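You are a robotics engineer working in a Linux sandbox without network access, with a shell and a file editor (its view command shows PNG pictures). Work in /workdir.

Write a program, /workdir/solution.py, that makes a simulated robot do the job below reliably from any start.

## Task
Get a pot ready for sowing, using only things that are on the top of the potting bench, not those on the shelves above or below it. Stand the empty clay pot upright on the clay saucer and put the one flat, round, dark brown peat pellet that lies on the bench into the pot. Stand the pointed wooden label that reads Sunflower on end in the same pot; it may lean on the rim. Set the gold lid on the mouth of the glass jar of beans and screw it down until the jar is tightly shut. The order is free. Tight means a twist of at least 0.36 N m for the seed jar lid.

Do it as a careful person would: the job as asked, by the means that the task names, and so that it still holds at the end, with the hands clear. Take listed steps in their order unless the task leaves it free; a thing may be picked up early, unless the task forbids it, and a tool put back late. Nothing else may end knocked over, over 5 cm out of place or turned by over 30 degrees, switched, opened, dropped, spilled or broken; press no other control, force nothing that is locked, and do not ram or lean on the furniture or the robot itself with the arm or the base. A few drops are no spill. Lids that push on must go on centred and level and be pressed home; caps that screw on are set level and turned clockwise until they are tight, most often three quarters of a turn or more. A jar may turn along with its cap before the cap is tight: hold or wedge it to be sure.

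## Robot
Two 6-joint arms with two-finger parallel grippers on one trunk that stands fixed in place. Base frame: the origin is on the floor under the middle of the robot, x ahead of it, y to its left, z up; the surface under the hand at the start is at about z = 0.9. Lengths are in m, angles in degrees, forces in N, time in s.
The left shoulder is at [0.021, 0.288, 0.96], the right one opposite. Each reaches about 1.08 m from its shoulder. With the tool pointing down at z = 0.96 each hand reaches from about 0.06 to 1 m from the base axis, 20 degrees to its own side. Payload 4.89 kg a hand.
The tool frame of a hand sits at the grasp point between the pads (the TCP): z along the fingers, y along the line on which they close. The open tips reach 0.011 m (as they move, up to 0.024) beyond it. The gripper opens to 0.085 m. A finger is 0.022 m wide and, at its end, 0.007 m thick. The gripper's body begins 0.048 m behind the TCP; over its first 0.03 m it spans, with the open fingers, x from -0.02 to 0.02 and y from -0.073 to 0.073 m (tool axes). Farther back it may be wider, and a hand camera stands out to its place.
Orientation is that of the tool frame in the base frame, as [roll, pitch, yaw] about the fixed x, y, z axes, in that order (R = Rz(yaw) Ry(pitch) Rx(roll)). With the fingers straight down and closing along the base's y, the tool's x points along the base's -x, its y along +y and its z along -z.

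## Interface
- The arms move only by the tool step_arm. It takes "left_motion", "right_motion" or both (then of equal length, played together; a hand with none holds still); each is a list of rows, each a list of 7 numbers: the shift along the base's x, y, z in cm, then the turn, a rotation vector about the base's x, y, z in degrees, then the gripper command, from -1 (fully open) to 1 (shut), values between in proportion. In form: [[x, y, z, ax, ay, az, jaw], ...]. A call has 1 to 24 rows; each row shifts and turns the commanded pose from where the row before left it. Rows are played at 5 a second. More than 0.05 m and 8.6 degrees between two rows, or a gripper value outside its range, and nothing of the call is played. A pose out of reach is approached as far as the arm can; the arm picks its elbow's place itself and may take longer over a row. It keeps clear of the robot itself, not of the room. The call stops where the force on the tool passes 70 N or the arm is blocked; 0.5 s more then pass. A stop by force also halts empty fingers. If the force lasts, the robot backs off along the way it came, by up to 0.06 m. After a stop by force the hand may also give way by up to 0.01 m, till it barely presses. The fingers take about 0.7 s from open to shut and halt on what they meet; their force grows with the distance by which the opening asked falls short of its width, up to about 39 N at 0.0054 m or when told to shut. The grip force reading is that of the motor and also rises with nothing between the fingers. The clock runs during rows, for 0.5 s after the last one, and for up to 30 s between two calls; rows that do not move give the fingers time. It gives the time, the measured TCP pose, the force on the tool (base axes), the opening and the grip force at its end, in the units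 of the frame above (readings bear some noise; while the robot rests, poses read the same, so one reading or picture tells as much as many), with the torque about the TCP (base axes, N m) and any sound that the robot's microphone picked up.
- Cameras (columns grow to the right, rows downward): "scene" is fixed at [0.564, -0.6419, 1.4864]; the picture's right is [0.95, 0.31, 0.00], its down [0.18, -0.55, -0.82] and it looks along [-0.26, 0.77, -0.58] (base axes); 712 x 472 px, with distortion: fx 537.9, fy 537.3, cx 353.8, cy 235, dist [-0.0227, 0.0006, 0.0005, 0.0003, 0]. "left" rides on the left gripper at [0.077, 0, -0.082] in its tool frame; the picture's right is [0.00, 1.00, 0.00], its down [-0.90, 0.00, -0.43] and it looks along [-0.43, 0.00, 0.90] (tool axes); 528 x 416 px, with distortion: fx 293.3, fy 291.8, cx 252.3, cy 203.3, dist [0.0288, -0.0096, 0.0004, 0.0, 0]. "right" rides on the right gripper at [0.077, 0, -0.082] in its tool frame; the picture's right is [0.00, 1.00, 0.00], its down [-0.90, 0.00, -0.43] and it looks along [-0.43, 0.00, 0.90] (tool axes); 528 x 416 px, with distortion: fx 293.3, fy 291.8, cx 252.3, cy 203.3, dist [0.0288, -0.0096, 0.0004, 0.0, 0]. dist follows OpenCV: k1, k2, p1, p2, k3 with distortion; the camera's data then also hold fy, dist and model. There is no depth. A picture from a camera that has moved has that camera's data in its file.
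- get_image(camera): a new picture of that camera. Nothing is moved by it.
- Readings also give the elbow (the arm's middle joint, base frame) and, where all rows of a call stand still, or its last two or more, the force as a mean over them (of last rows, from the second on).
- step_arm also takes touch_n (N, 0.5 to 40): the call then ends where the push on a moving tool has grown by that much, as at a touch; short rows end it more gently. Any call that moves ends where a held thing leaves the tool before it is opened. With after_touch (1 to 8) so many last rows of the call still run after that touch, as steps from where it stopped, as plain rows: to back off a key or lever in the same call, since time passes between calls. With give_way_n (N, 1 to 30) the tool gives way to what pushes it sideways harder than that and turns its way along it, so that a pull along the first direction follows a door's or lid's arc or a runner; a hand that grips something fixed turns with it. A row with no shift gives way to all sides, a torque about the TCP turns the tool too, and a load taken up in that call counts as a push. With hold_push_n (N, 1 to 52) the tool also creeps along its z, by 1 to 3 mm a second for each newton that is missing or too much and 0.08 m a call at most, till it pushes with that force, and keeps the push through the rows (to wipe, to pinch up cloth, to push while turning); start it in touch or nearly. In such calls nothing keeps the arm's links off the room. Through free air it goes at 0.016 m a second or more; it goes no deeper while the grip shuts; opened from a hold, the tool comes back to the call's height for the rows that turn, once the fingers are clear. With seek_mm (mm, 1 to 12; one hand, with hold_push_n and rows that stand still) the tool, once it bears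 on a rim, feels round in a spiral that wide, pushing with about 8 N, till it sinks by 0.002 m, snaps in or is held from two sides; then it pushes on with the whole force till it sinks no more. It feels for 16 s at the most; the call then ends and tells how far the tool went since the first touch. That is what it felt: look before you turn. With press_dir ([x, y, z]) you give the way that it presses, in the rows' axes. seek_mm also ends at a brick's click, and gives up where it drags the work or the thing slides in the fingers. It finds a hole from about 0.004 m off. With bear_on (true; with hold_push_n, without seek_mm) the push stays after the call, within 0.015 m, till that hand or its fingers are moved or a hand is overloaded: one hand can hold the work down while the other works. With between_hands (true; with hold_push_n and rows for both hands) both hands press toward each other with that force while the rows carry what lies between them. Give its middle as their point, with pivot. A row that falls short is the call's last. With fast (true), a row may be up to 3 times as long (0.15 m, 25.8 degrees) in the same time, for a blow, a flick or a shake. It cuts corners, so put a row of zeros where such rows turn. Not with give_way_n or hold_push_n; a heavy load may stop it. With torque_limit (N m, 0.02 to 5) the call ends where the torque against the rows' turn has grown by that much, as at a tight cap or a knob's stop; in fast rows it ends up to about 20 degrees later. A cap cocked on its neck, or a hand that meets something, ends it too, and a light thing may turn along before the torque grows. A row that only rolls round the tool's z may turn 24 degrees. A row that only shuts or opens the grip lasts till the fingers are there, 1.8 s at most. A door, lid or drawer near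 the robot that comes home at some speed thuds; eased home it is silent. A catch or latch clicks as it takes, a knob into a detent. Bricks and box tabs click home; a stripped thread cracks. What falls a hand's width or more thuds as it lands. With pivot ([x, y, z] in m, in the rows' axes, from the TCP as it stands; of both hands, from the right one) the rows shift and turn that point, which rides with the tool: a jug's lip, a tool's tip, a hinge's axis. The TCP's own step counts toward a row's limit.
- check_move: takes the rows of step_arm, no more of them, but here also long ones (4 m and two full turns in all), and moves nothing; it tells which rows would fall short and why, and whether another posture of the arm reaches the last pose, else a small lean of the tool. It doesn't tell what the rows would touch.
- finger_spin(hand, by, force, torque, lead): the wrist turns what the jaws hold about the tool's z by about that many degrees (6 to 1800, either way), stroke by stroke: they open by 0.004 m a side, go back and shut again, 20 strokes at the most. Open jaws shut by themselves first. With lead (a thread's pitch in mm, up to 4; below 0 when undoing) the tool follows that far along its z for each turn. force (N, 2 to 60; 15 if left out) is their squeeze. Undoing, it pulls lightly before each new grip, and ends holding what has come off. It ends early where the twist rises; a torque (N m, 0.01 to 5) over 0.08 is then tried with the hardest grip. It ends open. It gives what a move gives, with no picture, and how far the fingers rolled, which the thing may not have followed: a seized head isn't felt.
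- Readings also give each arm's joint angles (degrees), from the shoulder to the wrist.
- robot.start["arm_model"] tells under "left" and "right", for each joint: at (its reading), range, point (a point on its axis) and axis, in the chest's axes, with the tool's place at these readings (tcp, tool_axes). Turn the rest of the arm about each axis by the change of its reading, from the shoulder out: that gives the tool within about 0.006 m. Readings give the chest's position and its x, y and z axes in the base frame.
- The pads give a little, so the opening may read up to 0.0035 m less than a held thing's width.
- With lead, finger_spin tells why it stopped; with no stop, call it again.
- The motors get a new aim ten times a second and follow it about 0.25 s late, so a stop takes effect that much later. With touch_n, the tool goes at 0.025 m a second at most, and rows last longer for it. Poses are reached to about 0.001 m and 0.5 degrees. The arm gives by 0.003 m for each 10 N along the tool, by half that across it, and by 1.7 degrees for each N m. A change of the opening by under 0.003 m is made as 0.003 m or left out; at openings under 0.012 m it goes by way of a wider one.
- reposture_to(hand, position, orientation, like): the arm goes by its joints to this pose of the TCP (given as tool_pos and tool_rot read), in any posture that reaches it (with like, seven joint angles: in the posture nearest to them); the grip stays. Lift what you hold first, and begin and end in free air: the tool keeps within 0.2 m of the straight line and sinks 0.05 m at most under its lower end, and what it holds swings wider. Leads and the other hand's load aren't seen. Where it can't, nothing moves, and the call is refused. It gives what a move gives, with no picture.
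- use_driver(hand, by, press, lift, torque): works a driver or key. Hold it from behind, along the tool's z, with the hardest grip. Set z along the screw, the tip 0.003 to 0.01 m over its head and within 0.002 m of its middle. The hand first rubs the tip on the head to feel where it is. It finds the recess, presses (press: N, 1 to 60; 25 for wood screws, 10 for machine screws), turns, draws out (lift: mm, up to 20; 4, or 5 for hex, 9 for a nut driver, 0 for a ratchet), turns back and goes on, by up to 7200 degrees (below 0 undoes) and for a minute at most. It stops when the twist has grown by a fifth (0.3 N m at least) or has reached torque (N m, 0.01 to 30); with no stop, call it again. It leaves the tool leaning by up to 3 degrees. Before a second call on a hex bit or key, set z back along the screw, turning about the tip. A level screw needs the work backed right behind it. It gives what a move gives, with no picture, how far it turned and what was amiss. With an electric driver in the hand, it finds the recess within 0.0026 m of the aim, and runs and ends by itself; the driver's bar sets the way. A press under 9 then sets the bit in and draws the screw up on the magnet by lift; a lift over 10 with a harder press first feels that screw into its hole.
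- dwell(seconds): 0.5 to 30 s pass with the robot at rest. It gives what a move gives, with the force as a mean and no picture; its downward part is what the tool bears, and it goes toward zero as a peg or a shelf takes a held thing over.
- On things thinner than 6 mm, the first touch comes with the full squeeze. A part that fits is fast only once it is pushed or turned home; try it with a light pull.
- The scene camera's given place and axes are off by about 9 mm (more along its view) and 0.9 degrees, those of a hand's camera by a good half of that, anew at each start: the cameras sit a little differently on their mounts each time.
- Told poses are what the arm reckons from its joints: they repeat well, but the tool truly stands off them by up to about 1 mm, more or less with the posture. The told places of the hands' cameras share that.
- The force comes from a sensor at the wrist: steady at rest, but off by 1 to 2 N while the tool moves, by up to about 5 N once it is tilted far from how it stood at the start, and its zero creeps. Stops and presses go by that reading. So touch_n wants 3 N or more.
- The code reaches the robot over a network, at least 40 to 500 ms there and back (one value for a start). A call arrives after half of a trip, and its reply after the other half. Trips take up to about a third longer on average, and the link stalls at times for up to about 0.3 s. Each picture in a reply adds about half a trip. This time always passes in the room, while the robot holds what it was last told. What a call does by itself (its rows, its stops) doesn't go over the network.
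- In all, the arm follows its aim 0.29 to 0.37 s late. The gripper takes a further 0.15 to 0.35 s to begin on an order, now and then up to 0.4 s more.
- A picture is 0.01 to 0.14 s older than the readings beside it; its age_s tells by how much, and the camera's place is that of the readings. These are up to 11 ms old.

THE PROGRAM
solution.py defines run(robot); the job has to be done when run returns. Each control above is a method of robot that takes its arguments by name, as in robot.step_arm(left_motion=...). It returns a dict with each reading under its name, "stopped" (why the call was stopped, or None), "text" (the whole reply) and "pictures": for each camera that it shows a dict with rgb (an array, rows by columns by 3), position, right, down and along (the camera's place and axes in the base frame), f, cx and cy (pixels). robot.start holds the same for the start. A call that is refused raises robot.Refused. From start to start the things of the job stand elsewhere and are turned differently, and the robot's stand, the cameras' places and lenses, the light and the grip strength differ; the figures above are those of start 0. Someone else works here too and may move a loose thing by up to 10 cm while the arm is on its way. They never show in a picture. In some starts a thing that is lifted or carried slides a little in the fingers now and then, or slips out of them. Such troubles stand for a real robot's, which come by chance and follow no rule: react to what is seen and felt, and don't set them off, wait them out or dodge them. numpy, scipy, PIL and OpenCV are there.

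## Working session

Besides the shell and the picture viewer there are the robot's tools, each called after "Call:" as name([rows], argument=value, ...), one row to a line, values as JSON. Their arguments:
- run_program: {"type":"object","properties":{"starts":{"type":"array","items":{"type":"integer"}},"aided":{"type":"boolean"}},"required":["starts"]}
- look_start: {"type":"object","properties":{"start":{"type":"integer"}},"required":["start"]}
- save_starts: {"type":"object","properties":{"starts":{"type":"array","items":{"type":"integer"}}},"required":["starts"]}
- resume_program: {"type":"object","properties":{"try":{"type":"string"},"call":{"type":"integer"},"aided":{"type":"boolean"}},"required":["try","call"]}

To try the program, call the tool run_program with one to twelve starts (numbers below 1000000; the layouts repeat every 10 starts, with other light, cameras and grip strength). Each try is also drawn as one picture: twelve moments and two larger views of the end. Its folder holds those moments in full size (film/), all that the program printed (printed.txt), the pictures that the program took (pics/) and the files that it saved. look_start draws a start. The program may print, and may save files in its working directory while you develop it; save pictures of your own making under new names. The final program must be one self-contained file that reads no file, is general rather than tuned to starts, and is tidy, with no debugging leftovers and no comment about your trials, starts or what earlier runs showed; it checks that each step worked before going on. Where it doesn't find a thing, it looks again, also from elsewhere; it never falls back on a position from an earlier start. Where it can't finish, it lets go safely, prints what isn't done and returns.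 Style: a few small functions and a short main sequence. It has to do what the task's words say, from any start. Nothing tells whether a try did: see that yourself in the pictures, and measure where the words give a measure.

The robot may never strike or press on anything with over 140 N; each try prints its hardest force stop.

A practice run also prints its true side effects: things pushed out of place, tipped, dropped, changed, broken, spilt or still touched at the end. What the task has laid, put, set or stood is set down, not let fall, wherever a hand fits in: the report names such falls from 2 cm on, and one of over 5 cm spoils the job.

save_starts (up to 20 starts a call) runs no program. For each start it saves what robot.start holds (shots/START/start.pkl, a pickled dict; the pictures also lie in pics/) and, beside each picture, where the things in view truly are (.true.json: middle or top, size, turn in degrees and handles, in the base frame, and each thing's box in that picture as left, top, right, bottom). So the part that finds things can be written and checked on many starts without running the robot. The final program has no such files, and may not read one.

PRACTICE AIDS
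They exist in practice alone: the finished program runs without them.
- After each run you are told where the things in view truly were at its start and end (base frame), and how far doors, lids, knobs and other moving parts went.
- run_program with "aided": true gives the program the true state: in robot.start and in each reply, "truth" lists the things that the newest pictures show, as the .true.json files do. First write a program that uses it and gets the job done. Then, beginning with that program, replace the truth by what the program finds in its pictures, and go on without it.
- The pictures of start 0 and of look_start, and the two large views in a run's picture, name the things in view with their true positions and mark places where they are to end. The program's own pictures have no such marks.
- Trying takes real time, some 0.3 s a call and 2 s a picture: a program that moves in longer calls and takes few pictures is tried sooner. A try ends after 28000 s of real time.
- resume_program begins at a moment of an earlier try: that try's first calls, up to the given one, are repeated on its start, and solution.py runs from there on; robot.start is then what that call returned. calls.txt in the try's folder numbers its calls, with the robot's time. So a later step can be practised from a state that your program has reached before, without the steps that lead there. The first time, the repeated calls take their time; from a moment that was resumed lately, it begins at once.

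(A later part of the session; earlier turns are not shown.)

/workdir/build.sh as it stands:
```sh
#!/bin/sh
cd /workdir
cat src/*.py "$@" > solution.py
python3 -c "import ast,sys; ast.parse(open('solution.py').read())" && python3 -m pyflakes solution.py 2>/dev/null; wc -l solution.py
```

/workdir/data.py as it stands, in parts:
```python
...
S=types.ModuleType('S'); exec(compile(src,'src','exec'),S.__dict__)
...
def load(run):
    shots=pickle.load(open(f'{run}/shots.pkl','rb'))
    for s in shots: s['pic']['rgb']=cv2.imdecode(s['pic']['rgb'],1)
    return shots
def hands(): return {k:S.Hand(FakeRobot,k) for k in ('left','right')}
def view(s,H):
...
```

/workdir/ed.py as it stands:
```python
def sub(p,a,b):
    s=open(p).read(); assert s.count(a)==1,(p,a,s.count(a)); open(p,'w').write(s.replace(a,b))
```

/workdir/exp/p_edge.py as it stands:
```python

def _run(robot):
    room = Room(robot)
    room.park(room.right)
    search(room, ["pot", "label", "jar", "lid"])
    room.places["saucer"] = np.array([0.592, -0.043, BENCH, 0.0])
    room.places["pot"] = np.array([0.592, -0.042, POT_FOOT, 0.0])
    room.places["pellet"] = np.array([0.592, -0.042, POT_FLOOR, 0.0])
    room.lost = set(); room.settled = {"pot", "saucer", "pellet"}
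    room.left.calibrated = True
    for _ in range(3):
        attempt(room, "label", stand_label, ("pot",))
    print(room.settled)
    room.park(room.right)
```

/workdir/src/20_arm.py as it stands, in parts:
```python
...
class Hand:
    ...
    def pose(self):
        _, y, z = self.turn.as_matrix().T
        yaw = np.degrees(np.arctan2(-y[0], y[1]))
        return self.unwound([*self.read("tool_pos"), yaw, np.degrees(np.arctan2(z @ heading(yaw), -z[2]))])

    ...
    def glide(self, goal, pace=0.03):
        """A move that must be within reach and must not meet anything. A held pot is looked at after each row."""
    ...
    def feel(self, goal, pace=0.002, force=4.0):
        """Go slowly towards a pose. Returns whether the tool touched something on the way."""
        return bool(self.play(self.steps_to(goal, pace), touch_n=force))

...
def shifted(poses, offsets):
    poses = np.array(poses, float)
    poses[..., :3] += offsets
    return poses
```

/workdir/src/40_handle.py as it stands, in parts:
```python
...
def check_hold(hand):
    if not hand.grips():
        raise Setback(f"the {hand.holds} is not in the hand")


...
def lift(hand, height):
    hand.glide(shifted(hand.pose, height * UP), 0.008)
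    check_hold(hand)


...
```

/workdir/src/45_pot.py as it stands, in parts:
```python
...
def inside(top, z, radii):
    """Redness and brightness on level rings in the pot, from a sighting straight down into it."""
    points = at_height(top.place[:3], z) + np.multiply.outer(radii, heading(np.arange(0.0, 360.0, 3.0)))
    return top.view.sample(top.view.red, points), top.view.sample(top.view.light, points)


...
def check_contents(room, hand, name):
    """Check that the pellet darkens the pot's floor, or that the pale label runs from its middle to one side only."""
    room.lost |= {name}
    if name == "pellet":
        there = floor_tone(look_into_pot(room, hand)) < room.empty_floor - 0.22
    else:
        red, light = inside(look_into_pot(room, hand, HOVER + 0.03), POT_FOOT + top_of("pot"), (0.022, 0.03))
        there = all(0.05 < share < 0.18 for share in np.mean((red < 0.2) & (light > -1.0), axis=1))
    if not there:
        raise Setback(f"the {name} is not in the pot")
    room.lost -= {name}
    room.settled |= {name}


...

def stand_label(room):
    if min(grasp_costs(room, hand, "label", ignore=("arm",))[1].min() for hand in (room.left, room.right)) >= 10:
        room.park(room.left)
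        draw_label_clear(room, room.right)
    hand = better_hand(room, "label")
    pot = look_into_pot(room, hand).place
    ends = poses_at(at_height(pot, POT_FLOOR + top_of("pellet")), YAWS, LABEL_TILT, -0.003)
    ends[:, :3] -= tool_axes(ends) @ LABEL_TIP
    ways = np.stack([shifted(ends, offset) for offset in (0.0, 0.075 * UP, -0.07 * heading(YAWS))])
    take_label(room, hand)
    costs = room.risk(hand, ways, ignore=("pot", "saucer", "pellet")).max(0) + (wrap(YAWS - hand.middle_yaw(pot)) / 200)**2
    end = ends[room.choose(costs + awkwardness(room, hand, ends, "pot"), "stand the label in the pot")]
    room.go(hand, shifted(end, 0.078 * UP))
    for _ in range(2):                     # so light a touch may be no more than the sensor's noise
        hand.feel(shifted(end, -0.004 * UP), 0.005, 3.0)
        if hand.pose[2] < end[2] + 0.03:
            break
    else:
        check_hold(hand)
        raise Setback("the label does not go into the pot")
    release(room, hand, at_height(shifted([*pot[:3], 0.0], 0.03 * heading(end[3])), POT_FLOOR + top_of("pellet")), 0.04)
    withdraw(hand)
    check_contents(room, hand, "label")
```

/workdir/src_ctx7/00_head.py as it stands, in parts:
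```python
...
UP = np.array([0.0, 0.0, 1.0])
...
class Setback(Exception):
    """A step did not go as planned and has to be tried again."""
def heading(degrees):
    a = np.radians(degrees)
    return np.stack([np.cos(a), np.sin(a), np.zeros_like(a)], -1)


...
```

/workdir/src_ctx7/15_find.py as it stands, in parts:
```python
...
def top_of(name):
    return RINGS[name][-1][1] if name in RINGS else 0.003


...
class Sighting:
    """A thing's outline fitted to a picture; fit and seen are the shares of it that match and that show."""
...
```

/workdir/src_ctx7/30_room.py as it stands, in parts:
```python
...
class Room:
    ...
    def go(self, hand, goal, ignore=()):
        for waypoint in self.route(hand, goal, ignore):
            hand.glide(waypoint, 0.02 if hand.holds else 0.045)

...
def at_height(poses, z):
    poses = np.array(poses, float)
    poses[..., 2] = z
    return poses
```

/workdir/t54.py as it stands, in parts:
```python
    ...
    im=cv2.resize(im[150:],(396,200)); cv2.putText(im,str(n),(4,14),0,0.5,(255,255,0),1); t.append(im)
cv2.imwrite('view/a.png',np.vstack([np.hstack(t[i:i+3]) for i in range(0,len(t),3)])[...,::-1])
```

```bash
cd /workdir && python3 - <<'E'
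from ed import sub
sub('src/45_pot.py', '''    room.go(hand, shifted(end, 0.078 * UP))
    for _ in range(2):                     # so light a touch may be no more than the sensor's noise
        hand.feel(shifted(end, -0.004 * UP), 0.005, 3.0)
        if hand.pose[2] < end[2] + 0.03:
            break
    else:
        check_hold(hand)
        raise Setback("the label does not go into the pot")
    release''', '''    room.go(hand, shifted(end, 0.078 * UP))
    lower_label(hand, end)
    release''')
sub('src/45_pot.py', '''def stand_label(room):
''', '''def lower_label(hand, end):
    """Lower the label's point to the pot's floor; where it stops short, as on a pellet on its edge, try beside the middle."""
    for aside in (0.0, *0.012 * heading(end[3] + np.array([180.0, 90.0, -90.0]))):
        hand.glide(at_height(shifted(end, aside), hand.pose[2]), 0.004)
        hand.feel(shifted(end, aside - 0.004 * UP), 0.005, 3.0)
        check_hold(hand)
        if hand.pose[2] < end[2] + 0.015:
            return
        lift(hand, 0.008)
    raise Setback("the label does not go into the pot")


def stand_label(room):
''')
E
./build.sh exp/debug.py exp/p_edge.py
```

```text
1381 solution.py
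```

Call:
resume_program(try="036_start115", call=183, aided=true)

```text
start 115: the program ran to its end; ended at 618 s after 301 calls; force stops 0; side effects: none; picture: runs/040_start115/film.png
truly, at the start (base frame, m): clay pot middle [0.394, -0.115, 0.937], turned -115.0 degrees; clay saucer middle [0.592, -0.043, 0.907], turned 3.0 degrees; peat pellet middle [0.467, 0.079, 0.904], turned -149.0 degrees; plant label middle [0.388, -0.222, 0.901], turned 136.0 degrees; seed jar middle [0.559, 0.086, 0.944], turned 109.0 degrees; seed jar lid middle [0.45, 0.25, 0.906], turned 180.0 degrees; garden trowel middle [0.477, -0.381, 0.913], turned -172.0 degrees; bag sealer press arm middle [0.704, -0.55, 1.065], turned to -32.0 degrees (shut -32.0, open 0.0); heat mat dial middle [0.712, 0.258, 0.94], turned to -60.0 degrees (shut -60.0, open 60.0); spider plant middle [0.789, -0.173, 0.975], turned 180.0 degrees; seedling tray middle [0.46, 0.47, 0.934], turned 180.0 degrees
truly, at the end (base frame, m): clay pot middle [0.599, -0.041, 0.942], turned -110.0 degrees; clay saucer middle [0.592, -0.043, 0.907], turned 3.0 degrees; peat pellet middle [0.604, -0.04, 0.929], turned 10.0 degrees; plant label middle [0.592, -0.041, 0.964], turned 13.0 degrees; seed jar middle [0.559, 0.086, 0.944], turned 109.0 degrees; garden trowel middle [0.477, -0.381, 0.913], turned -172.0 degrees; seedling tray middle [0.46, 0.47, 0.934], turned 180.0 degrees; seed jar lid middle [0.45, 0.25, 0.906], turned 180.0 degrees; seed chest thyme drawer middle [0.314, -0.722, 1.158], slid to 0.0 (shut 0.0, open 0.125); seed pouch middle [0.43, -0.58, 0.901], its own corners [[0.466, -0.512, 0.9], [0.382, -0.519, 0.9], [0.393, -0.649, 0.9], [0.478, -0.641, 0.9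]], 100% lying open; seed chest cosmos drawer middle [0.314, -0.722, 1.23], slid to -0.0 (shut 0.0, open 0.125); seed chest radish drawer middle [0.418, -0.722, 1.158], slid to 0.0 (shut 0.0, open 0.125); seed chest chili drawer middle [0.418, -0.722, 1.23], slid to 0.0 (shut 0.0, open 0.125); hand brush middle [0.519, -0.67, 0.939], turned 180.0 degrees; seed chest cornflower drawer middle [0.522, -0.722, 1.158], slid to 0.0 (shut 0.0, open 0.125); seed chest sunflower drawer middle [0.522, -0.722, 1.23], slid to -0.0 (shut 0.0, open 0.125)
truly, parts that move: bag sealer press arm turns from -32 (shut) to 0 (open) degrees: -32 at the start, -32 to -32 on the way, -32 at the end; heat mat dial turns from -60 (shut) to 60 (open) degrees: -60 at the start, -60 to -60 on the way, -60 at the end; seed chest radish drawer slides from 0 (shut) to 125 (open) mm: 0 at the start, 0 to 0 on the way, 0 at the end; seed chest thyme drawer slides from 0 (shut) to 125 (open) mm: 0 at the start, 0 to 0 on the way, 0 at the end; seed chest chili drawer slides from 0 (shut) to 125 (open) mm: 0 at the start, 0 to 0 on the way, 0 at the end; seed chest cornflower drawer slides from 0 (shut) to 125 (open) mm: 0 at the start, 0 to 0 on the way, 0 at the end; seed chest cosmos drawer slides from 0 (shut) to 125 (open) mm: -0 at the start, -0 to -0 on the way, -0 at the end; seed chest sunflower drawer slides from 0 (shut) to 125 (open) mm: -0 at the start, -0 to -0 on the way, -0 at the end
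Setback: the label is not in the pot
Setback: the label was not found
Setback: the label was not found
{'saucer', 'pot', 'pellet'}
calls 301 pics 70 real 576 cpu 63
```

```bash
cd /workdir && grep -n -A28 "'touch_n': 3.0" runs/040_start115/log.txt | cut -c1-150 | head -48; python3 - <<'E'
from data import *
shots=load('runs/040_start115'); t=[]
for i,s in enumerate(shots):
    if s['tag']=='locate:pot' and s['pos'][2]>1.04 and len(t)<3:
        a=cv2.resize(s['pic']['rgb'][20:240,140:360],(400,400),interpolation=cv2.INTER_CUBIC); cv2.putText(a,str(i),(4,16),0,0.6,(255,255,0),2); t.append(a)
cv2.imwrite('view/a.png',np.hstack(t)[...,::-1])
E
```

```text
119:  #106 t355 r n17 {'touch_n': 3.0} [ 0.6156 -0.0383  1.0386] [ 9.9 70.2] w 0.0176 F [-2.6, -1.1, -3.7] Tz 0.1 stopped in row 13 (right hand): the 
120-     * label (0.608, -0.04, 0.948, 10.0, 70)
121-  #108 t356 r n2  [ 0.6155 -0.0383  1.047 ] [ 9.9 70.2] w 0.0176 F [-2.7, -0.9, -4.0] Tz 0.07 
122-     * label (0.608, -0.04, 0.956, 10.0, 70)
123-  #110 t358 r n4  [ 0.6035 -0.0395  1.0472] [10.  69.9] w 0.0176 F [-2.6, -0.6, -4.1] Tz 0.04 
124-     * label (0.596, -0.041, 0.957, 9.0, 70)
125:  #111 t361 r n8 {'touch_n': 3.0} [ 0.6036 -0.0398  1.0082] [ 9.9 69.8] w 0.0176 F [-3.2, -0.4, -4.0] Tz 0.01 
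126-     * pot (0.599, -0.041, 0.905, -110.0, 0)
127-     * pellet (0.603, -0.04, 0.903, 10.0, 90)
128-     * label (0.596, -0.041, 0.918, 9.0, 69)
129-  > release
130-    #112 t362 r n1  [ 0.6041 -0.0398  1.0084] [10.  69.8] w 0.0403 F [-2.7, -0.8, -4.2] Tz 0.07 
131-       * pellet (0.604, -0.04, 0.903, 10.0, 90)
132-       * label (0.592, -0.041, 0.911, 13.0, 73)
133-  #114 t365 r n5  [ 0.5356 -0.0518  1.0127] [10.  69.9] w 0.0403 F [-2.3, -0.9, -3.9] Tz 0.1 
134-  #115 t366 r n1  [ 0.5357 -0.0518  1.0127] [10.  69.8] w 0.0853 F [-2.3, -0.9, -3.8] Tz 0.09 
135-  > check_contents label
136-    > look_into_pot
137-      > locate pot (-12.0, 0.058)
138-        #117 t369 r n5  [ 0.5215 -0.0128  1.0187] [15.3 36. ] w 0.0853 F [-0.8, -0.8, -1.6] Tz 0.05 
139-        #119 t372 r n8  [0.546  0.0389 1.0475] [58.1 -1.6] w 0.0853 F [0.0, 0.0, 0.2] Tz 0.0 
140-        #121 t374 r n5  [0.5934 0.016  1.0523] [ 90.1 -12. ] w 0.0853 F [-0.8, 0.1, -0.3] Tz 0.05 
141-        #122 image 18
142-        > notice pot
143-          = seen pot [ 0.5975 -0.0406  0.905   0.    ] fit 0.82 seen 1.00 err [-1.5  0.4]
144-        #124 t376 r n1  [0.5978 0.0177 1.0523] [ 90. -12.] w 0.0853 F [-0.8, 0.6, -0.1] Tz 0.05 
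145-        #125 image 19
146-        > notice pot
147-          = seen pot [ 0.5978 -0.0404  0.905   0.    ] fit 0.99 seen 1.00 err [-1.2  0.6]
148-        = seen pot [ 0.5978 -0.0404  0.905   0.    ] fit 0.99 seen 1.00 err [-1.2  0.6]
149-      = seen pot [ 0.5978 -0.0404  0.905   0.    ] fit 0.99 seen 1.00 err [-1.2  0.6]
150-    ! Setback the label is not in the pot
151-  ! Setback the label is not in the pot
152-> let_go
153-> let_go
```

View /workdir/view/a.png

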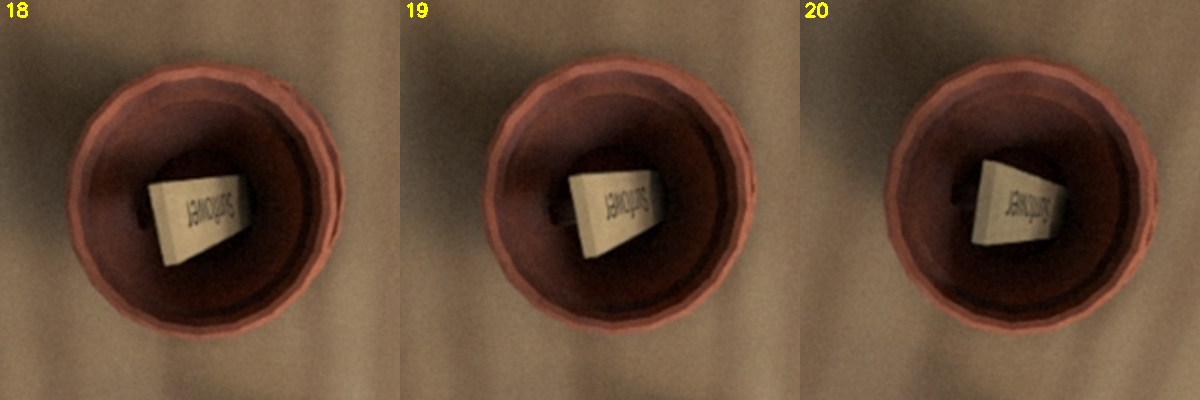

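```bash
cd /workdir && python3 - <<'E'
from ed import sub
sub('src/45_pot.py', '''POT_FOOT + top_of("pot"), (0.022, 0.03))
        there = all(0.05 < share < 0.18 for share in np.mean((red < 0.2) & (light > -1.0), axis=1))
''', '''POT_FOOT + top_of("pot"), (0.012, 0.022, 0.03))
        inner, middle, outer = np.mean((red < 0.2) & (light > -1.0), axis=1)
        there = max(inner, middle) > 0.05 and max(middle, outer) < 0.18
''')
sub('src/45_pot.py', 'or that the pale label runs from its middle to one side only.', 'or that the pale label rises from it and does not lie across the rim.')
E
cat > t57.py <<'E'
from data import *
np.set_printoptions(precision=2,suppress=True,linewidth=200)
res=[]
for f in sorted(glob.glob('runs/*/shots.pkl')):
    run=f[:-10]
    if int(run.split('/')[1][:3])<21: continue
    try: shots=pickle.load(open(f,'rb'))
    except Exception: continue
    H=hands()
    for i,s in enumerate(shots):
        T=s['truth']; h=H[s['side']]
        want='pot' in T and 'label' in T and s['tag']=='locate:pot' and abs(s['pos'][2]-1.052)<0.004 and np.hypot(*(np.array(s['pic']['position'][:2])-T['pot'][:2]))<0.008
        if h.wood is None or want: s['pic']['rgb']=cv2.imdecode(s['pic']['rgb'],1); v=view(s,H)
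        if not want: continue
        top=S.Sighting(v,'pot',[*T['pot'][:2],0.905,0])
        red,light=S.inside(top,0.979,(0.012,0.022,0.03)); sh=np.mean((red<0.2)&(light>-1.0),axis=1)
        inn=np.hypot(T['label'][0]-T['pot'][0],T['label'][1]-T['pot'][1])<0.03 and T['label'][2]<0.94
        res.append((inn,max(sh[:2])>0.05 and max(sh[1:])<0.18,sh,run,i))
for inn in (True,False):
    R=[r for r in res if r[0]==inn]; M=np.array([r[2] for r in R]); print(inn,len(R),'accepted',sum(r[1] for r in R),M.min(0),np.median(M,0),M.max(0))
for r in res:
    if r[0]!=r[1] or '040_' in r[3]: print(r)
E
timeout 570 python3 t57.py
```

```text
True 53 accepted 50 [0.21 0.   0.  ] [0.25 0.13 0.1 ] [0.49 0.33 0.32]
False 46 accepted 0 [0. 0. 0.] [0. 0. 0.] [0. 0. 0.]
(True, np.False_, array([0.23, 0.33, 0.32]), 'runs/037_start117', 247)
(True, np.False_, array([0.24, 0.33, 0.32]), 'runs/037_start117', 248)
(True, np.False_, array([0.24, 0.3 , 0.3 ]), 'runs/037_start117', 250)
(True, np.True_, array([0.49, 0.  , 0.  ]), 'runs/040_start115', 18)
(True, np.True_, array([0.47, 0.  , 0.  ]), 'runs/040_start115', 19)
(True, np.True_, array([0.47, 0.  , 0.  ]), 'runs/040_start115', 20)
(True, np.True_, array([0.47, 0.  , 0.  ]), 'runs/040_start115', 45)
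```

```bash
cd /workdir && ./build.sh && cp solution.py final_v3.py && rm -rf src_ctx8 && cp -r src src_ctx8
```

```text
1302 solution.py
```

Call:
run_program(starts=[122,123,124,125,126,127,128,129,130,131,132,133])

```text
start 122: the program ran to its end; ended at 444 s after 382 calls; force stops 0; side effects: none; picture: runs/041_start122/film.png
truly, at the start (base frame, m): clay pot middle [0.406, 0.022, 0.937], turned -81.0 degrees; clay saucer middle [0.649, 0.083, 0.907], turned 159.0 degrees; peat pellet middle [0.512, -0.067, 0.904], turned 32.0 degrees; plant label middle [0.394, -0.173, 0.901], turned -180.0 degrees; seed jar middle [0.361, 0.228, 0.944], turned 116.0 degrees; garden trowel middle [0.478, -0.33, 0.913], turned -172.0 degrees; bag sealer press arm middle [0.704, -0.5, 1.065], turned to -32.0 degrees (shut -32.0, open 0.0); seed jar lid middle [0.45, 0.3, 0.906], turned 180.0 degrees; seedling tray middle [0.46, 0.52, 0.934], turned 180.0 degrees; seed chest cornflower drawer middle [0.522, -0.671, 1.158], slid to 0.0 (shut 0.0, open 0.125); seed chest radish drawer middle [0.418, -0.671, 1.158], slid to 0.0 (shut 0.0, open 0.125); seed chest parsley drawer middle [0.626, -0.671, 1.158], slid to 0.0 (shut 0.0, open 0.125); bag sealer middle [0.71, -0.44, 0.945], turned 180.0 degrees; heat mat dial middle [0.712, 0.308, 0.94], turned to -60.0 degrees (shut -60.0, open 60.0); seed pouch middle [0.43, -0.53, 0.901], its own corners [[0.467, -0.462, 0.9], [0.382, -0.469, 0.9], [0.393, -0.598, 0.9], [0.478, -0.591, 0.9]], 100% lying open; spider plant middle [0.789, -0.123, 0.975], turned 180.0 degrees
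truly, at the end (base frame, m): clay pot middle [0.647, 0.083, 0.942], turned -80.0 degrees; clay saucer middle [0.649, 0.083, 0.907], turned 159.0 degrees; plant label middle [0.66, 0.085, 0.959], turned 30.0 degrees; seed jar middle [0.361, 0.228, 0.944], turned 117.0 degrees; seed jar lid middle [0.361, 0.228, 0.985], turned -160.0 degrees; garden trowel middle [0.478, -0.33, 0.913], turned -172.0 degrees; seed chest radish drawer middle [0.418, -0.671, 1.158], slid to 0.0 (shut 0.0, open 0.125); seedling tray middle [0.46, 0.52, 0.934], turned 180.0 degrees; seed pouch middle [0.43, -0.53, 0.901], its own corners [[0.467, -0.462, 0.9], [0.382, -0.469, 0.9], [0.393, -0.598, 0.9], [0.478, -0.591, 0.9]], 100% lying open; seed chest cornflower drawer middle [0.522, -0.671, 1.158], slid to 0.0 (shut 0.0, open 0.125); hand brush middle [0.52, -0.62, 0.939], turned 180.0 degrees; bag sealer press arm middle [0.704, -0.5, 1.065], turned to -32.0 degrees (shut -32.0, open 0.0); seed chest parsley drawer middle [0.626, -0.671, 1.158], slid to 0.0 (shut 0.0, open 0.125); bag sealer middle [0.71, -0.44, 0.945], turned 180.0 degrees
truly, parts that move: bag sealer press arm turns from -32 (shut) to 0 (open) degrees: -32 at the start, -32 to -32 on the way, -32 at the end; seed chest cornflower drawer slides from 0 (shut) to 125 (open) mm: 0 at the start, 0 to 0 on the way, 0 at the end; seed chest radish drawer slides from 0 (shut) to 125 (open) mm: 0 at the start, 0 to 0 on the way, 0 at the end; seed chest parsley drawer slides from 0 (shut) to 125 (open) mm: 0 at the start, 0 to 0 on the way, 0 at the end; heat mat dial turns from -60 (shut) to 60 (open) degrees: -60 at the start, -60 to -60 on the way, -60 at the end
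The lid is tight at 0.55 N m.
Done.

start 123: the program ran to its end; ended at 499 s after 386 calls; force stops 0; side effects: none; picture: runs/041_start123/film.png
truly, at the start (base frame, m): clay pot middle [0.414, -0.109, 0.937], turned 147.0 degrees; clay saucer middle [0.633, -0.019, 0.907], turned -17.0 degrees; peat pellet middle [0.482, -0.212, 0.904], turned -131.0 degrees; plant label middle [0.574, -0.244, 0.901], turned -110.0 degrees; seed jar middle [0.485, 0.026, 0.944], turned -142.0 degrees; garden trowel middle [0.527, -0.381, 0.913], turned -172.0 degrees; bag sealer press arm middle [0.754, -0.55, 1.065], turned to -32.0 degrees (shut -32.0, open 0.0); seed pouch middle [0.48, -0.58, 0.901], its own corners [[0.516, -0.512, 0.9], [0.432, -0.519, 0.9], [0.443, -0.649, 0.9], [0.528, -0.641, 0.9]], 100% lying open; seed jar lid middle [0.5, 0.25, 0.906], turned 180.0 degrees; seed chest radish drawer middle [0.468, -0.722, 1.158], slid to 0.0 (shut 0.0, open 0.125); seed chest chili drawer middle [0.468, -0.722, 1.23], slid to 0.0 (shut 0.0, open 0.125)
truly, at the end (base frame, m): clay pot middle [0.632, -0.021, 0.942], turned 150.0 degrees; clay saucer middle [0.633, -0.019, 0.907], turned -17.0 degrees; plant label middle [0.644, -0.019, 0.958], turned 23.0 degrees; seed jar middle [0.485, 0.026, 0.944], turned -140.0 degrees; garden trowel middle [0.527, -0.381, 0.913], turned -172.0 degrees; seedling tray middle [0.51, 0.47, 0.934], turned 180.0 degrees; seed chest thyme drawer middle [0.364, -0.722, 1.158], slid to 0.0 (shut 0.0, open 0.125); seed chest cosmos drawer middle [0.364, -0.722, 1.23], slid to -0.0 (shut 0.0, open 0.125); seed pouch middle [0.48, -0.58, 0.901], its own corners [[0.516, -0.512, 0.9], [0.432, -0.519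, 0.9], [0.443, -0.649, 0.9], [0.528, -0.641, 0.9]], 100% lying open; seed chest radish drawer middle [0.468, -0.722, 1.158], slid to 0.0 (shut 0.0, open 0.125); seed chest lavender drawer middle [0.364, -0.722, 1.302], slid to -0.0 (shut 0.0, open 0.125); seed chest chili drawer middle [0.468, -0.722, 1.23], slid to 0.0 (shut 0.0, open 0.125); seed chest marigold drawer middle [0.468, -0.722, 1.302], slid to -0.0 (shut 0.0, open 0.125); hand brush middle [0.569, -0.67, 0.939], turned 180.0 degrees; seed chest cornflower drawer middle [0.572, -0.722, 1.158], slid to 0.0 (shut 0.0, open 0.125); seed chest sunflower drawer middle [0.572, -0.722, 1.23], slid to -0.0 (shut 0.0, open 0.125)
truly, parts that move: bag sealer press arm turns from -32 (shut) to 0 (open) degrees: -32 at the start, -32 to -32 on the way, -32 at the end; seed chest radish drawer slides from 0 (shut) to 125 (open) mm: 0 at the start, 0 to 0 on the way, 0 at the end; seed chest chili drawer slides from 0 (shut) to 125 (open) mm: 0 at the start, 0 to 0 on the way, 0 at the end; seed chest thyme drawer slides from 0 (shut) to 125 (open) mm: 0 at the start, 0 to 0 on the way, 0 at the end; seed chest cosmos drawer slides from 0 (shut) to 125 (open) mm: -0 at the start, -0 to -0 on the way, -0 at the end; seed chest lavender drawer slides from 0 (shut) to 125 (open) mm: -0 at the start, -0 to -0 on the way, -0 at the end; seed chest marigold drawer slides from 0 (shut) to 125 (open) mm: -0 at the start, -0 to -0 on the way, -0 at the end; seed chest cornflower drawer slides from 0 (shut) to 125 (open) mm: 0 at the start, 0 to 0 on the way, 0 at the end
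The lid is tight at 0.56 N m.
Done.

start 124: the program ran to its end; ended at 447 s after 418 calls; force stops 0; side effects: none; picture: runs/041_start124/film.png
truly, at the start (base frame, m): clay pot middle [0.351, -0.097, 0.937], turned -2.0 degrees; clay saucer middle [0.596, -0.189, 0.907], turned 29.0 degrees; peat pellet middle [0.381, -0.175, 0.904], turned -76.0 degrees; plant label middle [0.376, -0.326, 0.901], turned 177.0 degrees; seed jar middle [0.519, -0.017, 0.944], turned 128.0 degrees; seed jar lid middle [0.45, 0.2, 0.906], turned -180.0 degrees; garden trowel middle [0.478, -0.43, 0.913], turned -172.0 degrees; heat mat dial middle [0.712, 0.208, 0.94], turned to -60.0 degrees (shut -60.0, open 60.0); seedling tray middle [0.46, 0.42, 0.934], turned -180.0 degrees; bag sealer press arm middle [0.704, -0.6, 1.065], turned to -32.0 degrees (shut -32.0, open 0.0); heat mat middle [0.73, 0.348, 0.916], turned -90.0 degrees
truly, at the end (base frame, m): clay pot middle [0.597, -0.191, 0.942], turned 50.0 degrees; clay saucer middle [0.596, -0.189, 0.907], turned 29.0 degrees; plant label middle [0.608, -0.198, 0.958], turned -16.0 degrees; seed jar middle [0.518, -0.016, 0.944], turned 129.0 degrees; seedling tray middle [0.46, 0.42, 0.934], turned -180.0 degrees; garden trowel middle [0.478, -0.43, 0.913], turned -172.0 degrees; seed pouch middle [0.43, -0.63, 0.901], its own corners [[0.467, -0.562, 0.9], [0.382, -0.569, 0.9], [0.393, -0.698, 0.9], [0.478, -0.691, 0.9]], 100% lying open; hand brush middle [0.52, -0.72, 0.939], turned -180.0 degrees
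truly, parts that move: heat mat dial turns from -60 (shut) to 60 (open) degrees: -60 at the start, -60 to -60 on the way, -60 at the end; bag sealer press arm turns from -32 (shut) to 0 (open) degrees: -32 at the start, -32 to -32 on the way, -32 at the end
Setback: the right camera could not be set by the label
The lid is tight at 0.56 N m.
Done.

start 125: the program ran to its end; ended at 427 s after 361 calls; force stops 0; side effects: none; picture: runs/041_start125/film.png
truly, at the start (base frame, m): clay pot middle [0.394, -0.115, 0.937], turned -115.0 degrees; clay saucer middle [0.592, -0.043, 0.907], turned 3.0 degrees; peat pellet middle [0.467, 0.079, 0.904], turned -149.0 degrees; plant label middle [0.388, -0.222, 0.901], turned 136.0 degrees; seed jar middle [0.559, 0.086, 0.944], turned 109.0 degrees; seed jar lid middle [0.45, 0.25, 0.906], turned -180.0 degrees; seedling tray middle [0.46, 0.47, 0.934], turned -180.0 degrees; garden trowel middle [0.478, -0.38, 0.913], turned -172.0 degrees; heat mat dial middle [0.712, 0.258, 0.94], turned to -60.0 degrees (shut -60.0, open 60.0)
truly, at the end (base frame, m): clay pot middle [0.592, -0.043, 0.942], turned -110.0 degrees; clay saucer middle [0.592, -0.043, 0.907], turned 3.0 degrees; plant label middle [0.603, -0.038, 0.958], turned 14.0 degrees; seed jar middle [0.559, 0.087, 0.944], turned 108.0 degrees; garden trowel middle [0.478, -0.38, 0.913], turned -172.0 degrees; seedling tray middle [0.46, 0.47, 0.934], turned -180.0 degrees; seed pouch middle [0.43, -0.58, 0.901], its own corners [[0.467, -0.512, 0.9], [0.382, -0.519, 0.9], [0.393, -0.648, 0.9], [0.478, -0.641, 0.9]], 100% lying open; hand brush middle [0.52, -0.67, 0.939], turned -180.0 degrees; seed jar lid middle [0.559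, 0.087, 0.985], turned -2.0 degrees
truly, parts that move: heat mat dial turns from -60 (shut) to 60 (open) degrees: -60 at the start, -60 to -60 on the way, -60 at the end; bag sealer press arm turns from -32 (shut) to 0 (open) degrees: -32 at the start, -32 to -32 on the way, -32 at the end
The lid is tight at 0.55 N m.
Done.

start 126: the program ran to its end; ended at 428 s after 378 calls; force stops 0; side effects: none; picture: runs/041_start126/film.png
truly, at the start (base frame, m): clay pot middle [0.395, -0.245, 0.937], turned -134.0 degrees; clay saucer middle [0.41, 0.038, 0.907], turned 81.0 degrees; peat pellet middle [0.583, -0.199, 0.904], turned 142.0 degrees; plant label middle [0.641, -0.284, 0.901], turned 88.0 degrees; seed jar middle [0.582, 0.135, 0.944], turned 107.0 degrees; plant label middle [0.768, -0.221, 1.361], turned -91.0 degrees; plant label middle [0.804, -0.221, 1.361], turned -87.0 degrees; plant label middle [0.797, -0.34, 1.361], turned -93.0 degrees; seed jar lid middle [0.45, 0.25, 0.906], turned 180.0 degrees; peat pellet middle [0.774, 0.108, 1.364], turned -90.0 degrees; garden trowel middle [0.477, -0.381, 0.913], turned -172.0 degrees; peat pellet middle [0.772, 0.01, 1.364], turned -92.0 degrees; peat pellet middle [0.782, 0.059, 1.364], turned -94.0 degrees; plant label middle [0.833, -0.34, 1.361], turned -91.0 degrees
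truly, at the end (base frame, m): clay pot middle [0.408, 0.039, 0.942], turned -120.0 degrees; clay saucer middle [0.41, 0.038, 0.907], turned 81.0 degrees; plant label middle [0.419, 0.048, 0.96], turned 50.0 degrees; seed jar middle [0.581, 0.134, 0.944], turned 107.0 degrees; garden trowel middle [0.477, -0.381, 0.913], turned -172.0 degrees; seedling tray middle [0.46, 0.47, 0.934], turned 180.0 degrees; seed chest thyme drawer middle [0.314, -0.722, 1.158], slid to 0.0 (shut 0.0, open 0.125); seed pouch middle [0.43, -0.58, 0.901], its own corners [[0.466, -0.512, 0.9], [0.382, -0.519, 0.9], [0.393, -0.649, 0.9], [0.478, -0.641, 0.9]], 100% lying open; seed chest cosmos drawer middle [0.314, -0.722, 1.23], slid to -0.0 (shut 0.0, open 0.125); seed chest lavender drawer middle [0.314, -0.722, 1.302], slid to -0.0 (shut 0.0, open 0.125); hand brush middle [0.519, -0.67, 0.939], turned 180.0 degrees; seed jar lid middle [0.581, 0.134, 0.985], turned -153.0 degrees
truly, parts that move: seed chest thyme drawer slides from 0 (shut) to 125 (open) mm: 0 at the start, 0 to 0 on the way, 0 at the end; seed chest cosmos drawer slides from 0 (shut) to 125 (open) mm: -0 at the start, -0 to -0 on the way, -0 at the end; seed chest lavender drawer slides from 0 (shut) to 125 (open) mm: -0 at the start, -0 to -0 on the way, -0 at the end; bag sealer press arm turns from -32 (shut) to 0 (open) degrees: -32 at the start, -32 to -32 on the way, -32 at the end; heat mat dial turns from -60 (shut) to 60 (open) degrees: -60 at the start, -60 to -60 on the way, -60 at the end
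The lid is tight at 0.58 N m.
Done.

start 127: the program ran to its end; ended at 497 s after 415 calls; force stops 0; side effects: none; picture: runs/041_start127/film.png
truly, at the start (base frame, m): clay pot middle [0.485, 0.014, 0.937], turned 160.0 degrees; clay saucer middle [0.62, -0.03, 0.907], turned 180.0 degrees; peat pellet middle [0.385, -0.2, 0.904], turned -119.0 degrees; plant label middle [0.494, -0.152, 0.901], turned 71.0 degrees; seed jar middle [0.652, 0.165, 0.944], turned -50.0 degrees; plant label middle [0.768, -0.171, 1.361], turned -91.0 degrees; seed jar lid middle [0.45, 0.3, 0.906], turned 180.0 degrees; garden trowel middle [0.477, -0.331, 0.913], turned -172.0 degrees
truly, at the end (base frame, m): clay pot middle [0.618, -0.032, 0.942], turned 161.0 degrees; clay saucer middle [0.62, -0.03, 0.907], turned 180.0 degrees; plant label middle [0.633, -0.03, 0.962], turned 9.0 degrees; seed jar middle [0.653, 0.163, 0.944], turned -49.0 degrees; garden trowel middle [0.477, -0.331, 0.913], turned -172.0 degrees; seedling tray middle [0.46, 0.52, 0.934], turned 180.0 degrees; seed pouch middle [0.43, -0.53, 0.901], its own corners [[0.466, -0.462, 0.9], [0.382, -0.469, 0.9], [0.393, -0.599, 0.9], [0.478, -0.591, 0.9]], 100% lying open; hand brush middle [0.519, -0.62, 0.939], turned 180.0 degrees; seed jar lid middle [0.653, 0.163, 0.985], turned 8.0 degrees; heat mat dial middle [0.712, 0.308, 0.94], turned to -60.0 degrees (shut -60.0, open 60.0); bag sealer middle [0.71, -0.44, 0.945], turned 180.0 degrees
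truly, parts that move: bag sealer press arm turns from -32 (shut) to 0 (open) degrees: -32 at the start, -32 to -32 on the way, -32 at the end; heat mat dial turns from -60 (shut) to 60 (open) degrees: -60 at the start, -60 to -60 on the way, -60 at the end
Setback: stopped in row 6 (right hand): the held thing left the tool; the commanded pose is now the measured one
The lid is tight at 0.57 N m.
Done.

start 128: the program ran to its end; ended at 426 s after 377 calls; force stops 0; side effects: none; picture: runs/041_start128/film.png
truly, at the start (base frame, m): clay pot middle [0.44, -0.197, 0.937], turned 122.0 degrees; clay saucer middle [0.643, -0.198, 0.907], turned -9.0 degrees; peat pellet middle [0.595, -0.066, 0.904], turned -96.0 degrees; plant label middle [0.535, -0.239, 0.901], turned -82.0 degrees; seed jar middle [0.71, 0.093, 0.944], turned 107.0 degrees; garden trowel middle [0.527, -0.381, 0.913], turned -172.0 degrees; seed jar lid middle [0.5, 0.25, 0.906], turned 180.0 degrees; plant label middle [0.818, -0.221, 1.361], turned -91.0 degrees
truly, at the end (base frame, m): clay pot middle [0.641, -0.195, 0.942], turned 131.0 degrees; clay saucer middle [0.643, -0.198, 0.907], turned -9.0 degrees; plant label middle [0.655, -0.197, 0.961], turned -21.0 degrees; seed jar middle [0.711, 0.092, 0.944], turned 107.0 degrees; garden trowel middle [0.527, -0.381, 0.913], turned -172.0 degrees; seedling tray middle [0.51, 0.47, 0.934], turned 180.0 degrees; seed pouch middle [0.48, -0.58, 0.901], its own corners [[0.516, -0.512, 0.9], [0.432, -0.519, 0.9], [0.443, -0.649, 0.9], [0.528, -0.641, 0.9]], 100% lying open; hand brush middle [0.569, -0.67, 0.939], turned 180.0 degrees
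truly, parts that move: heat mat dial turns from -60 (shut) to 60 (open) degrees: -60 at the start, -60 to -60 on the way, -60 at the end; bag sealer press arm turns from -32 (shut) to 0 (open) degrees: -32 at the start, -32 to -32 on the way, -32 at the end
The lid is tight at 0.56 N m.
Done.

start 129: the program ran to its end; ended at 456 s after 388 calls; force stops 0; side effects: none; picture: runs/041_start129/film.png
truly, at the start (base frame, m): clay pot middle [0.419, -0.111, 0.937], turned 23.0 degrees; clay saucer middle [0.577, -0.174, 0.907], turned -16.0 degrees; peat pellet middle [0.544, -0.026, 0.904], turned 71.0 degrees; plant label middle [0.582, -0.328, 0.901], turned -17.0 degrees; seed jar middle [0.756, 0.086, 0.944], turned 175.0 degrees; seed jar lid middle [0.45, 0.2, 0.906], turned 180.0 degrees; plant label middle [0.768, -0.271, 1.361], turned -91.0 degrees; heat mat dial middle [0.712, 0.208, 0.94], turned to -60.0 degrees (shut -60.0, open 60.0); plant label middle [0.804, -0.271, 1.361], turned -87.0 degrees; peat pellet middle [0.782, 0.009, 1.364], turned -94.0 degrees; plant label middle [0.797, -0.39, 1.361], turned -93.0 degrees; garden trowel middle [0.477, -0.431, 0.913], turned -172.0 degrees; plant label middle [0.836, -0.271, 1.361], turned -89.0 degrees; seedling tray middle [0.46, 0.42, 0.934], turned 180.0 degrees; heat mat middle [0.73, 0.347, 0.916], turned -90.0 degrees; peat pellet middle [0.772, -0.04, 1.364], turned -92.0 degrees
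truly, at the end (base frame, m): clay pot middle [0.577, -0.174, 0.942], turned 30.0 degrees; clay saucer middle [0.577, -0.174, 0.907], turned -16.0 degrees; plant label middle [0.591, -0.172, 0.962], turned -1.0 degrees; seed jar middle [0.756, 0.086, 0.944], turned 175.0 degrees; seedling tray middle [0.46, 0.42, 0.934], turned 180.0 degrees; garden trowel middle [0.477, -0.431, 0.913], turned -172.0 degrees; seed pouch middle [0.43, -0.63, 0.901], its own corners [[0.466, -0.562, 0.9], [0.382, -0.569, 0.9], [0.393, -0.699, 0.9], [0.478, -0.691, 0.9]], 100% lying open; hand brush middle [0.519, -0.72, 0.939], turned 180.0 degrees
truly, parts that move: heat mat dial turns from -60 (shut) to 60 (open) degrees: -60 at the start, -60 to -60 on the way, -60 at the end; bag sealer press arm turns from -32 (shut) to 0 (open) degrees: -32 at the start, -32 to -32 on the way, -32 at the end
The lid is tight at 0.58 N m.
Done.

start 130: the program ran to its end; ended at 465 s after 372 calls; force stops 0; side effects: none; picture: runs/041_start130/film.png
truly, at the start (base frame, m): clay pot middle [0.355, -0.059, 0.937], turned -105.0 degrees; clay saucer middle [0.583, -0.063, 0.907], turned 156.0 degrees; peat pellet middle [0.458, 0.039, 0.904], turned -153.0 degrees; plant label middle [0.401, -0.202, 0.901], turned -90.0 degrees; seed jar middle [0.547, 0.082, 0.944], turned -62.0 degrees; seed jar lid middle [0.45, 0.25, 0.906], turned 180.0 degrees; garden trowel middle [0.477, -0.381, 0.913], turned -172.0 degrees; spider plant middle [0.789, -0.173, 0.975], turned 180.0 degrees; bag sealer press arm middle [0.704, -0.55, 1.065], turned to -32.0 degrees (shut -32.0, open 0.0); heat mat dial middle [0.712, 0.258, 0.94], turned to -60.0 degrees (shut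 -60.0, open 60.0); seedling tray middle [0.46, 0.47, 0.934], turned 180.0 degrees
truly, at the end (base frame, m): clay pot middle [0.581, -0.061, 0.942], turned -110.0 degrees; clay saucer middle [0.583, -0.063, 0.907], turned 156.0 degrees; plant label middle [0.592, -0.058, 0.958], turned 12.0 degrees; seed jar middle [0.548, 0.08, 0.944], turned -63.0 degrees; garden trowel middle [0.477, -0.381, 0.913], turned -172.0 degrees; seedling tray middle [0.46, 0.47, 0.934], turned 180.0 degrees; seed pouch middle [0.43, -0.58, 0.901], its own corners [[0.466, -0.512, 0.9], [0.382, -0.519, 0.9], [0.393, -0.649, 0.9], [0.478, -0.641, 0.9]], 100% lying open; hand brush middle [0.519, -0.67, 0.939], turned 180.0 degrees; bag sealer press arm middle [0.704, -0.55, 1.065], turned to -32.0 degrees (shut -32.0, open 0.0); seed jar lid middle [0.548, 0.08, 0.985], turned -72.0 degrees
truly, parts that move: bag sealer press arm turns from -32 (shut) to 0 (open) degrees: -32 at the start, -32 to -32 on the way, -32 at the end; heat mat dial turns from -60 (shut) to 60 (open) degrees: -60 at the start, -60 to -60 on the way, -60 at the end
The lid is tight at 0.59 N m.
Done.

start 131: the program ran to its end; ended at 493 s after 376 calls; force stops 0; side effects: none; picture: runs/041_start131/film.png
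truly, at the start (base frame, m): clay pot middle [0.319, -0.152, 0.937], turned -49.0 degrees; clay saucer middle [0.678, 0.051, 0.907], turned -108.0 degrees; peat pellet middle [0.601, -0.06, 0.904], turned -12.0 degrees; plant label middle [0.556, -0.304, 0.901], turned 149.0 degrees; seed jar middle [0.461, -0.095, 0.944], turned 11.0 degrees; seed jar lid middle [0.4, 0.2, 0.906], turned -180.0 degrees; garden trowel middle [0.428, -0.43, 0.913], turned -172.0 degrees; spider plant middle [0.739, -0.223, 0.975], turned -180.0 degrees; heat mat dial middle [0.662, 0.208, 0.94], turned to -60.0 degrees (shut -60.0, open 60.0); bag sealer press arm middle [0.654, -0.6, 1.065], turned to -32.0 degrees (shut -32.0, open 0.0); heat mat middle [0.68, 0.348, 0.916], turned -90.0 degrees; seedling tray middle [0.41, 0.42, 0.934], turned -180.0 degrees
truly, at the end (base frame, m): clay pot middle [0.677, 0.052, 0.942], turned -59.0 degrees; clay saucer middle [0.678, 0.051, 0.907], turned -107.0 degrees; plant label middle [0.673, 0.063, 0.959], turned 117.0 degrees; seed jar middle [0.462, -0.096, 0.944], turned 11.0 degrees; seedling tray middle [0.41, 0.42, 0.934], turned -180.0 degrees; garden trowel middle [0.428, -0.43, 0.913], turned -172.0 degrees; seed pouch middle [0.38, -0.63, 0.901], its own corners [[0.417, -0.562, 0.9], [0.332, -0.569, 0.9], [0.343, -0.698, 0.9], [0.428, -0.691, 0.9]], 100% lying open; seed jar lid middle [0.462, -0.096, 0.985], turned -102.0 degrees; hand brush middle [0.47, -0.72, 0.939], turned -180.0 degrees; heat mat dial middle [0.662, 0.208, 0.94], turned to -60.0 degrees (shut -60.0, open 60.0); bag sealer middle [0.66, -0.54, 0.945], turned 180.0 degrees; heat mat middle [0.68, 0.348, 0.916], turned -90.0 degrees
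truly, parts that move: heat mat dial turns from -60 (shut) to 60 (open) degrees: -60 at the start, -60 to -60 on the way, -60 at the end; bag sealer press arm turns from -32 (shut) to 0 (open) degrees: -32 at the start, -32 to -32 on the way, -32 at the end
The lid is tight at 0.58 N m.
Done.

start 132: the program ran to its end; ended at 487 s after 400 calls; force stops 0; side effects: none; picture: runs/041_start132/film.png
truly, at the start (base frame, m): clay pot middle [0.406, 0.022, 0.937], turned -81.0 degrees; clay saucer middle [0.649, 0.083, 0.907], turned 159.0 degrees; peat pellet middle [0.512, -0.067, 0.904], turned 32.0 degrees; plant label middle [0.394, -0.173, 0.901], turned -180.0 degrees; seed jar middle [0.358, 0.222, 0.944], turned 130.0 degrees; garden trowel middle [0.478, -0.33, 0.913], turned -172.0 degrees; bag sealer press arm middle [0.704, -0.5, 1.065], turned to -32.0 degrees (shut -32.0, open 0.0); seed jar lid middle [0.45, 0.3, 0.906], turned 180.0 degrees; seedling tray middle [0.46, 0.52, 0.934], turned 180.0 degrees; heat mat dial middle [0.712, 0.308, 0.94], turned to -60.0 degrees (shut -60.0, open 60.0); bag sealer middle [0.71, -0.44, 0.945], turned 180.0 degrees; seed pouch middle [0.43, -0.53, 0.901], its own corners [[0.467, -0.462, 0.9], [0.382, -0.469, 0.9], [0.393, -0.598, 0.9], [0.478, -0.591, 0.9]], 100% lying open; spider plant middle [0.789, -0.123, 0.975], turned 180.0 degrees; hand brush middle [0.52, -0.62, 0.939], turned 180.0 degrees; bag sealer plug middle [0.94, -0.33, 1.1], turned -90.0 degrees
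truly, at the end (base frame, m): clay pot middle [0.649, 0.083, 0.942], turned -80.0 degrees; clay saucer middle [0.649, 0.083, 0.907], turned 159.0 degrees; plant label middle [0.662, 0.091, 0.961], turned 21.0 degrees; seed jar middle [0.359, 0.221, 0.944], turned 128.0 degrees; seed jar lid middle [0.359, 0.221, 0.985], turned 118.0 degrees; garden trowel middle [0.478, -0.33, 0.913], turned -172.0 degrees; seedling tray middle [0.46, 0.52, 0.934], turned 180.0 degrees; seed pouch middle [0.43, -0.53, 0.901], its own corners [[0.467, -0.462, 0.9], [0.382, -0.469, 0.9], [0.393, -0.598, 0.9], [0.478, -0.591, 0.9]], 100% lying open; hand brush middle [0.52, -0.62, 0.939], turned 180.0 degrees; bag sealer press arm middle [0.704, -0.5, 1.065], turned to -32.0 degrees (shut -32.0, open 0.0); heat mat dial middle [0.712, 0.308, 0.94], turned to -60.0 degrees (shut -60.0, open 60.0); bag sealer middle [0.71, -0.44, 0.945], turned 180.0 degrees
truly, parts that move: bag sealer press arm turns from -32 (shut) to 0 (open) degrees: -32 at the start, -32 to -32 on the way, -32 at the end; heat mat dial turns from -60 (shut) to 60 (open) degrees: -60 at the start, -60 to -60 on the way, -60 at the end
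Setback: the pellet is not in the hand
The lid is tight at 0.59 N m.
Done.

start 133: the program ran to its end; ended at 475 s after 388 calls; force stops 0; side effects: none; picture: runs/041_start133/film.png
truly, at the start (base frame, m): clay pot middle [0.414, -0.109, 0.937], turned 148.0 degrees; clay saucer middle [0.633, -0.019, 0.907], turned -17.0 degrees; peat pellet middle [0.482, -0.212, 0.904], turned -131.0 degrees; plant label middle [0.574, -0.244, 0.901], turned -110.0 degrees; seed jar middle [0.485, 0.026, 0.944], turned -141.0 degrees; seed jar lid middle [0.5, 0.25, 0.906], turned -180.0 degrees
truly, at the end (base frame, m): clay pot middle [0.634, -0.019, 0.942], turned 141.0 degrees; clay saucer middle [0.633, -0.019, 0.907], turned -17.0 degrees; peat pellet middle [0.635, -0.02, 0.915], turned -135.0 degrees; plant label middle [0.646, -0.02, 0.958], turned 14.0 degrees; seed jar middle [0.485, 0.026, 0.944], turned -140.0 degrees; garden trowel middle [0.528, -0.38, 0.913], turned -172.0 degrees; seedling tray middle [0.51, 0.47, 0.934], turned -180.0 degrees; seed chest thyme drawer middle [0.364, -0.721, 1.158], slid to 0.0 (shut 0.0, open 0.125); seed chest cosmos drawer middle [0.364, -0.721, 1.23], slid to -0.0 (shut 0.0, open 0.125); seed pouch middle [0.48, -0.58, 0.901], its own corners [[0.517, -0.512, 0.9], [0.432, -0.519, 0.9], [0.443, -0.648, 0.9], [0.528, -0.641, 0.9]], 100% lying open; seed chest radish drawer middle [0.468, -0.721, 1.158], slid to 0.0 (shut 0.0, open 0.125); seed packet middle [0.364, -0.752, 1.151], turned 179.0 degrees; seed chest chili drawer middle [0.468, -0.721, 1.23], slid to 0.0 (shut 0.0, open 0.125); seed packet middle [0.468, -0.752, 1.145], turned -180.0 degrees; hand brush middle [0.57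, -0.67, 0.939], turned -180.0 degrees; seed chest cornflower drawer middle [0.572, -0.721, 1.158], slid to 0.0 (shut 0.0, open 0.125)
truly, parts that move: seed chest thyme drawer slides from 0 (shut) to 125 (open) mm: 0 at the start, 0 to 0 on the way, 0 at the end; seed chest cosmos drawer slides from 0 (shut) to 125 (open) mm: -0 at the start, -0 to -0 on the way, -0 at the end; seed chest radish drawer slides from 0 (shut) to 125 (open) mm: 0 at the start, 0 to 0 on the way, 0 at the end; seed chest chili drawer slides from 0 (shut) to 125 (open) mm: 0 at the start, 0 to 0 on the way, 0 at the end; seed chest cornflower drawer slides from 0 (shut) to 125 (open) mm: 0 at the start, 0 to 0 on the way, 0 at the end; seed chest sunflower drawer slides from 0 (shut) to 125 (open) mm: -0 at the start, -0 to -0 on the way, -0 at the end; heat mat dial turns from -60 (shut) to 60 (open) degrees: -60 at the start, -60 to -60 on the way, -60 at the end; bag sealer press arm turns from -32 (shut) to 0 (open) degrees: -32 at the start, -32 to -32 on the way, -32 at the end
The lid is tight at 0.57 N m.
Done.
```

```bash
cd /workdir; cmp solution.py final_v3.py && cmp solution.py runs/041_start133/solution.py && echo same; ls runs/041_start122/film; cat > t58.py <<'E'
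import cv2,glob,sys,json,numpy as np
tiles=[]
for r in sorted(glob.glob(sys.argv[1]+'*')):
    pics=sorted(glob.glob(r+'/pics/*.png'),key=lambda f:int(f.split('/')[-1].split('_')[0]))
    J=[json.load(open(f[:-3]+'json')) for f in pics]
    last=np.array(J[-1]['position'])
    down=[f for f,j in zip(pics,J) if np.hypot(*(np.array(j['position'])-last)[:2])<0.012 and j['position'][2]<last[2]-0.02 and j['along'][2]<-0.95]
    def crop(f):
        a=cv2.imread(f)[25:235,147:357]; return (255*(a/255.)**0.6).astype(np.uint8)
    t=np.hstack([crop(down[-1]),crop(pics[-1])]); cv2.putText(t,r.split('start')[1],(4,16),0,0.6,(0,255,255),2); tiles.append(t)
while len(tiles)%3: tiles.append(tiles[0]*0)
cv2.imwrite('view/a.png',np.vstack([np.hstack(tiles[i:i+3]) for i in range(0,len(tiles),3)]))
tiles=[]
for r in sorted(glob.glob(sys.argv[1]+'*')):
    a=cv2.imread(sorted(glob.glob(r+'/film/*.png'))[-1]); a=cv2.resize(a,(460,305),interpolation=cv2.INTER_AREA); cv2.putText(a,r.split('start')[1],(4,16),0,0.6,(0,255,255),2); tiles.append(a)
while len(tiles)%3: tiles.append(tiles[0]*0)
cv2.imwrite('view/b.png',np.vstack([np.hstack(tiles[i:i+3]) for i in range(0,len(tiles),3)]))
E
python3 t58.py runs/041_
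```

```text
same
00_0s.png
01_25s.png
02_46s.png
03_68s.png
04_92s.png
05_115s.png
06_153s.png
07_191s.png
08_239s.png
09_298s.png
10_371s.png
11_444s.png
```

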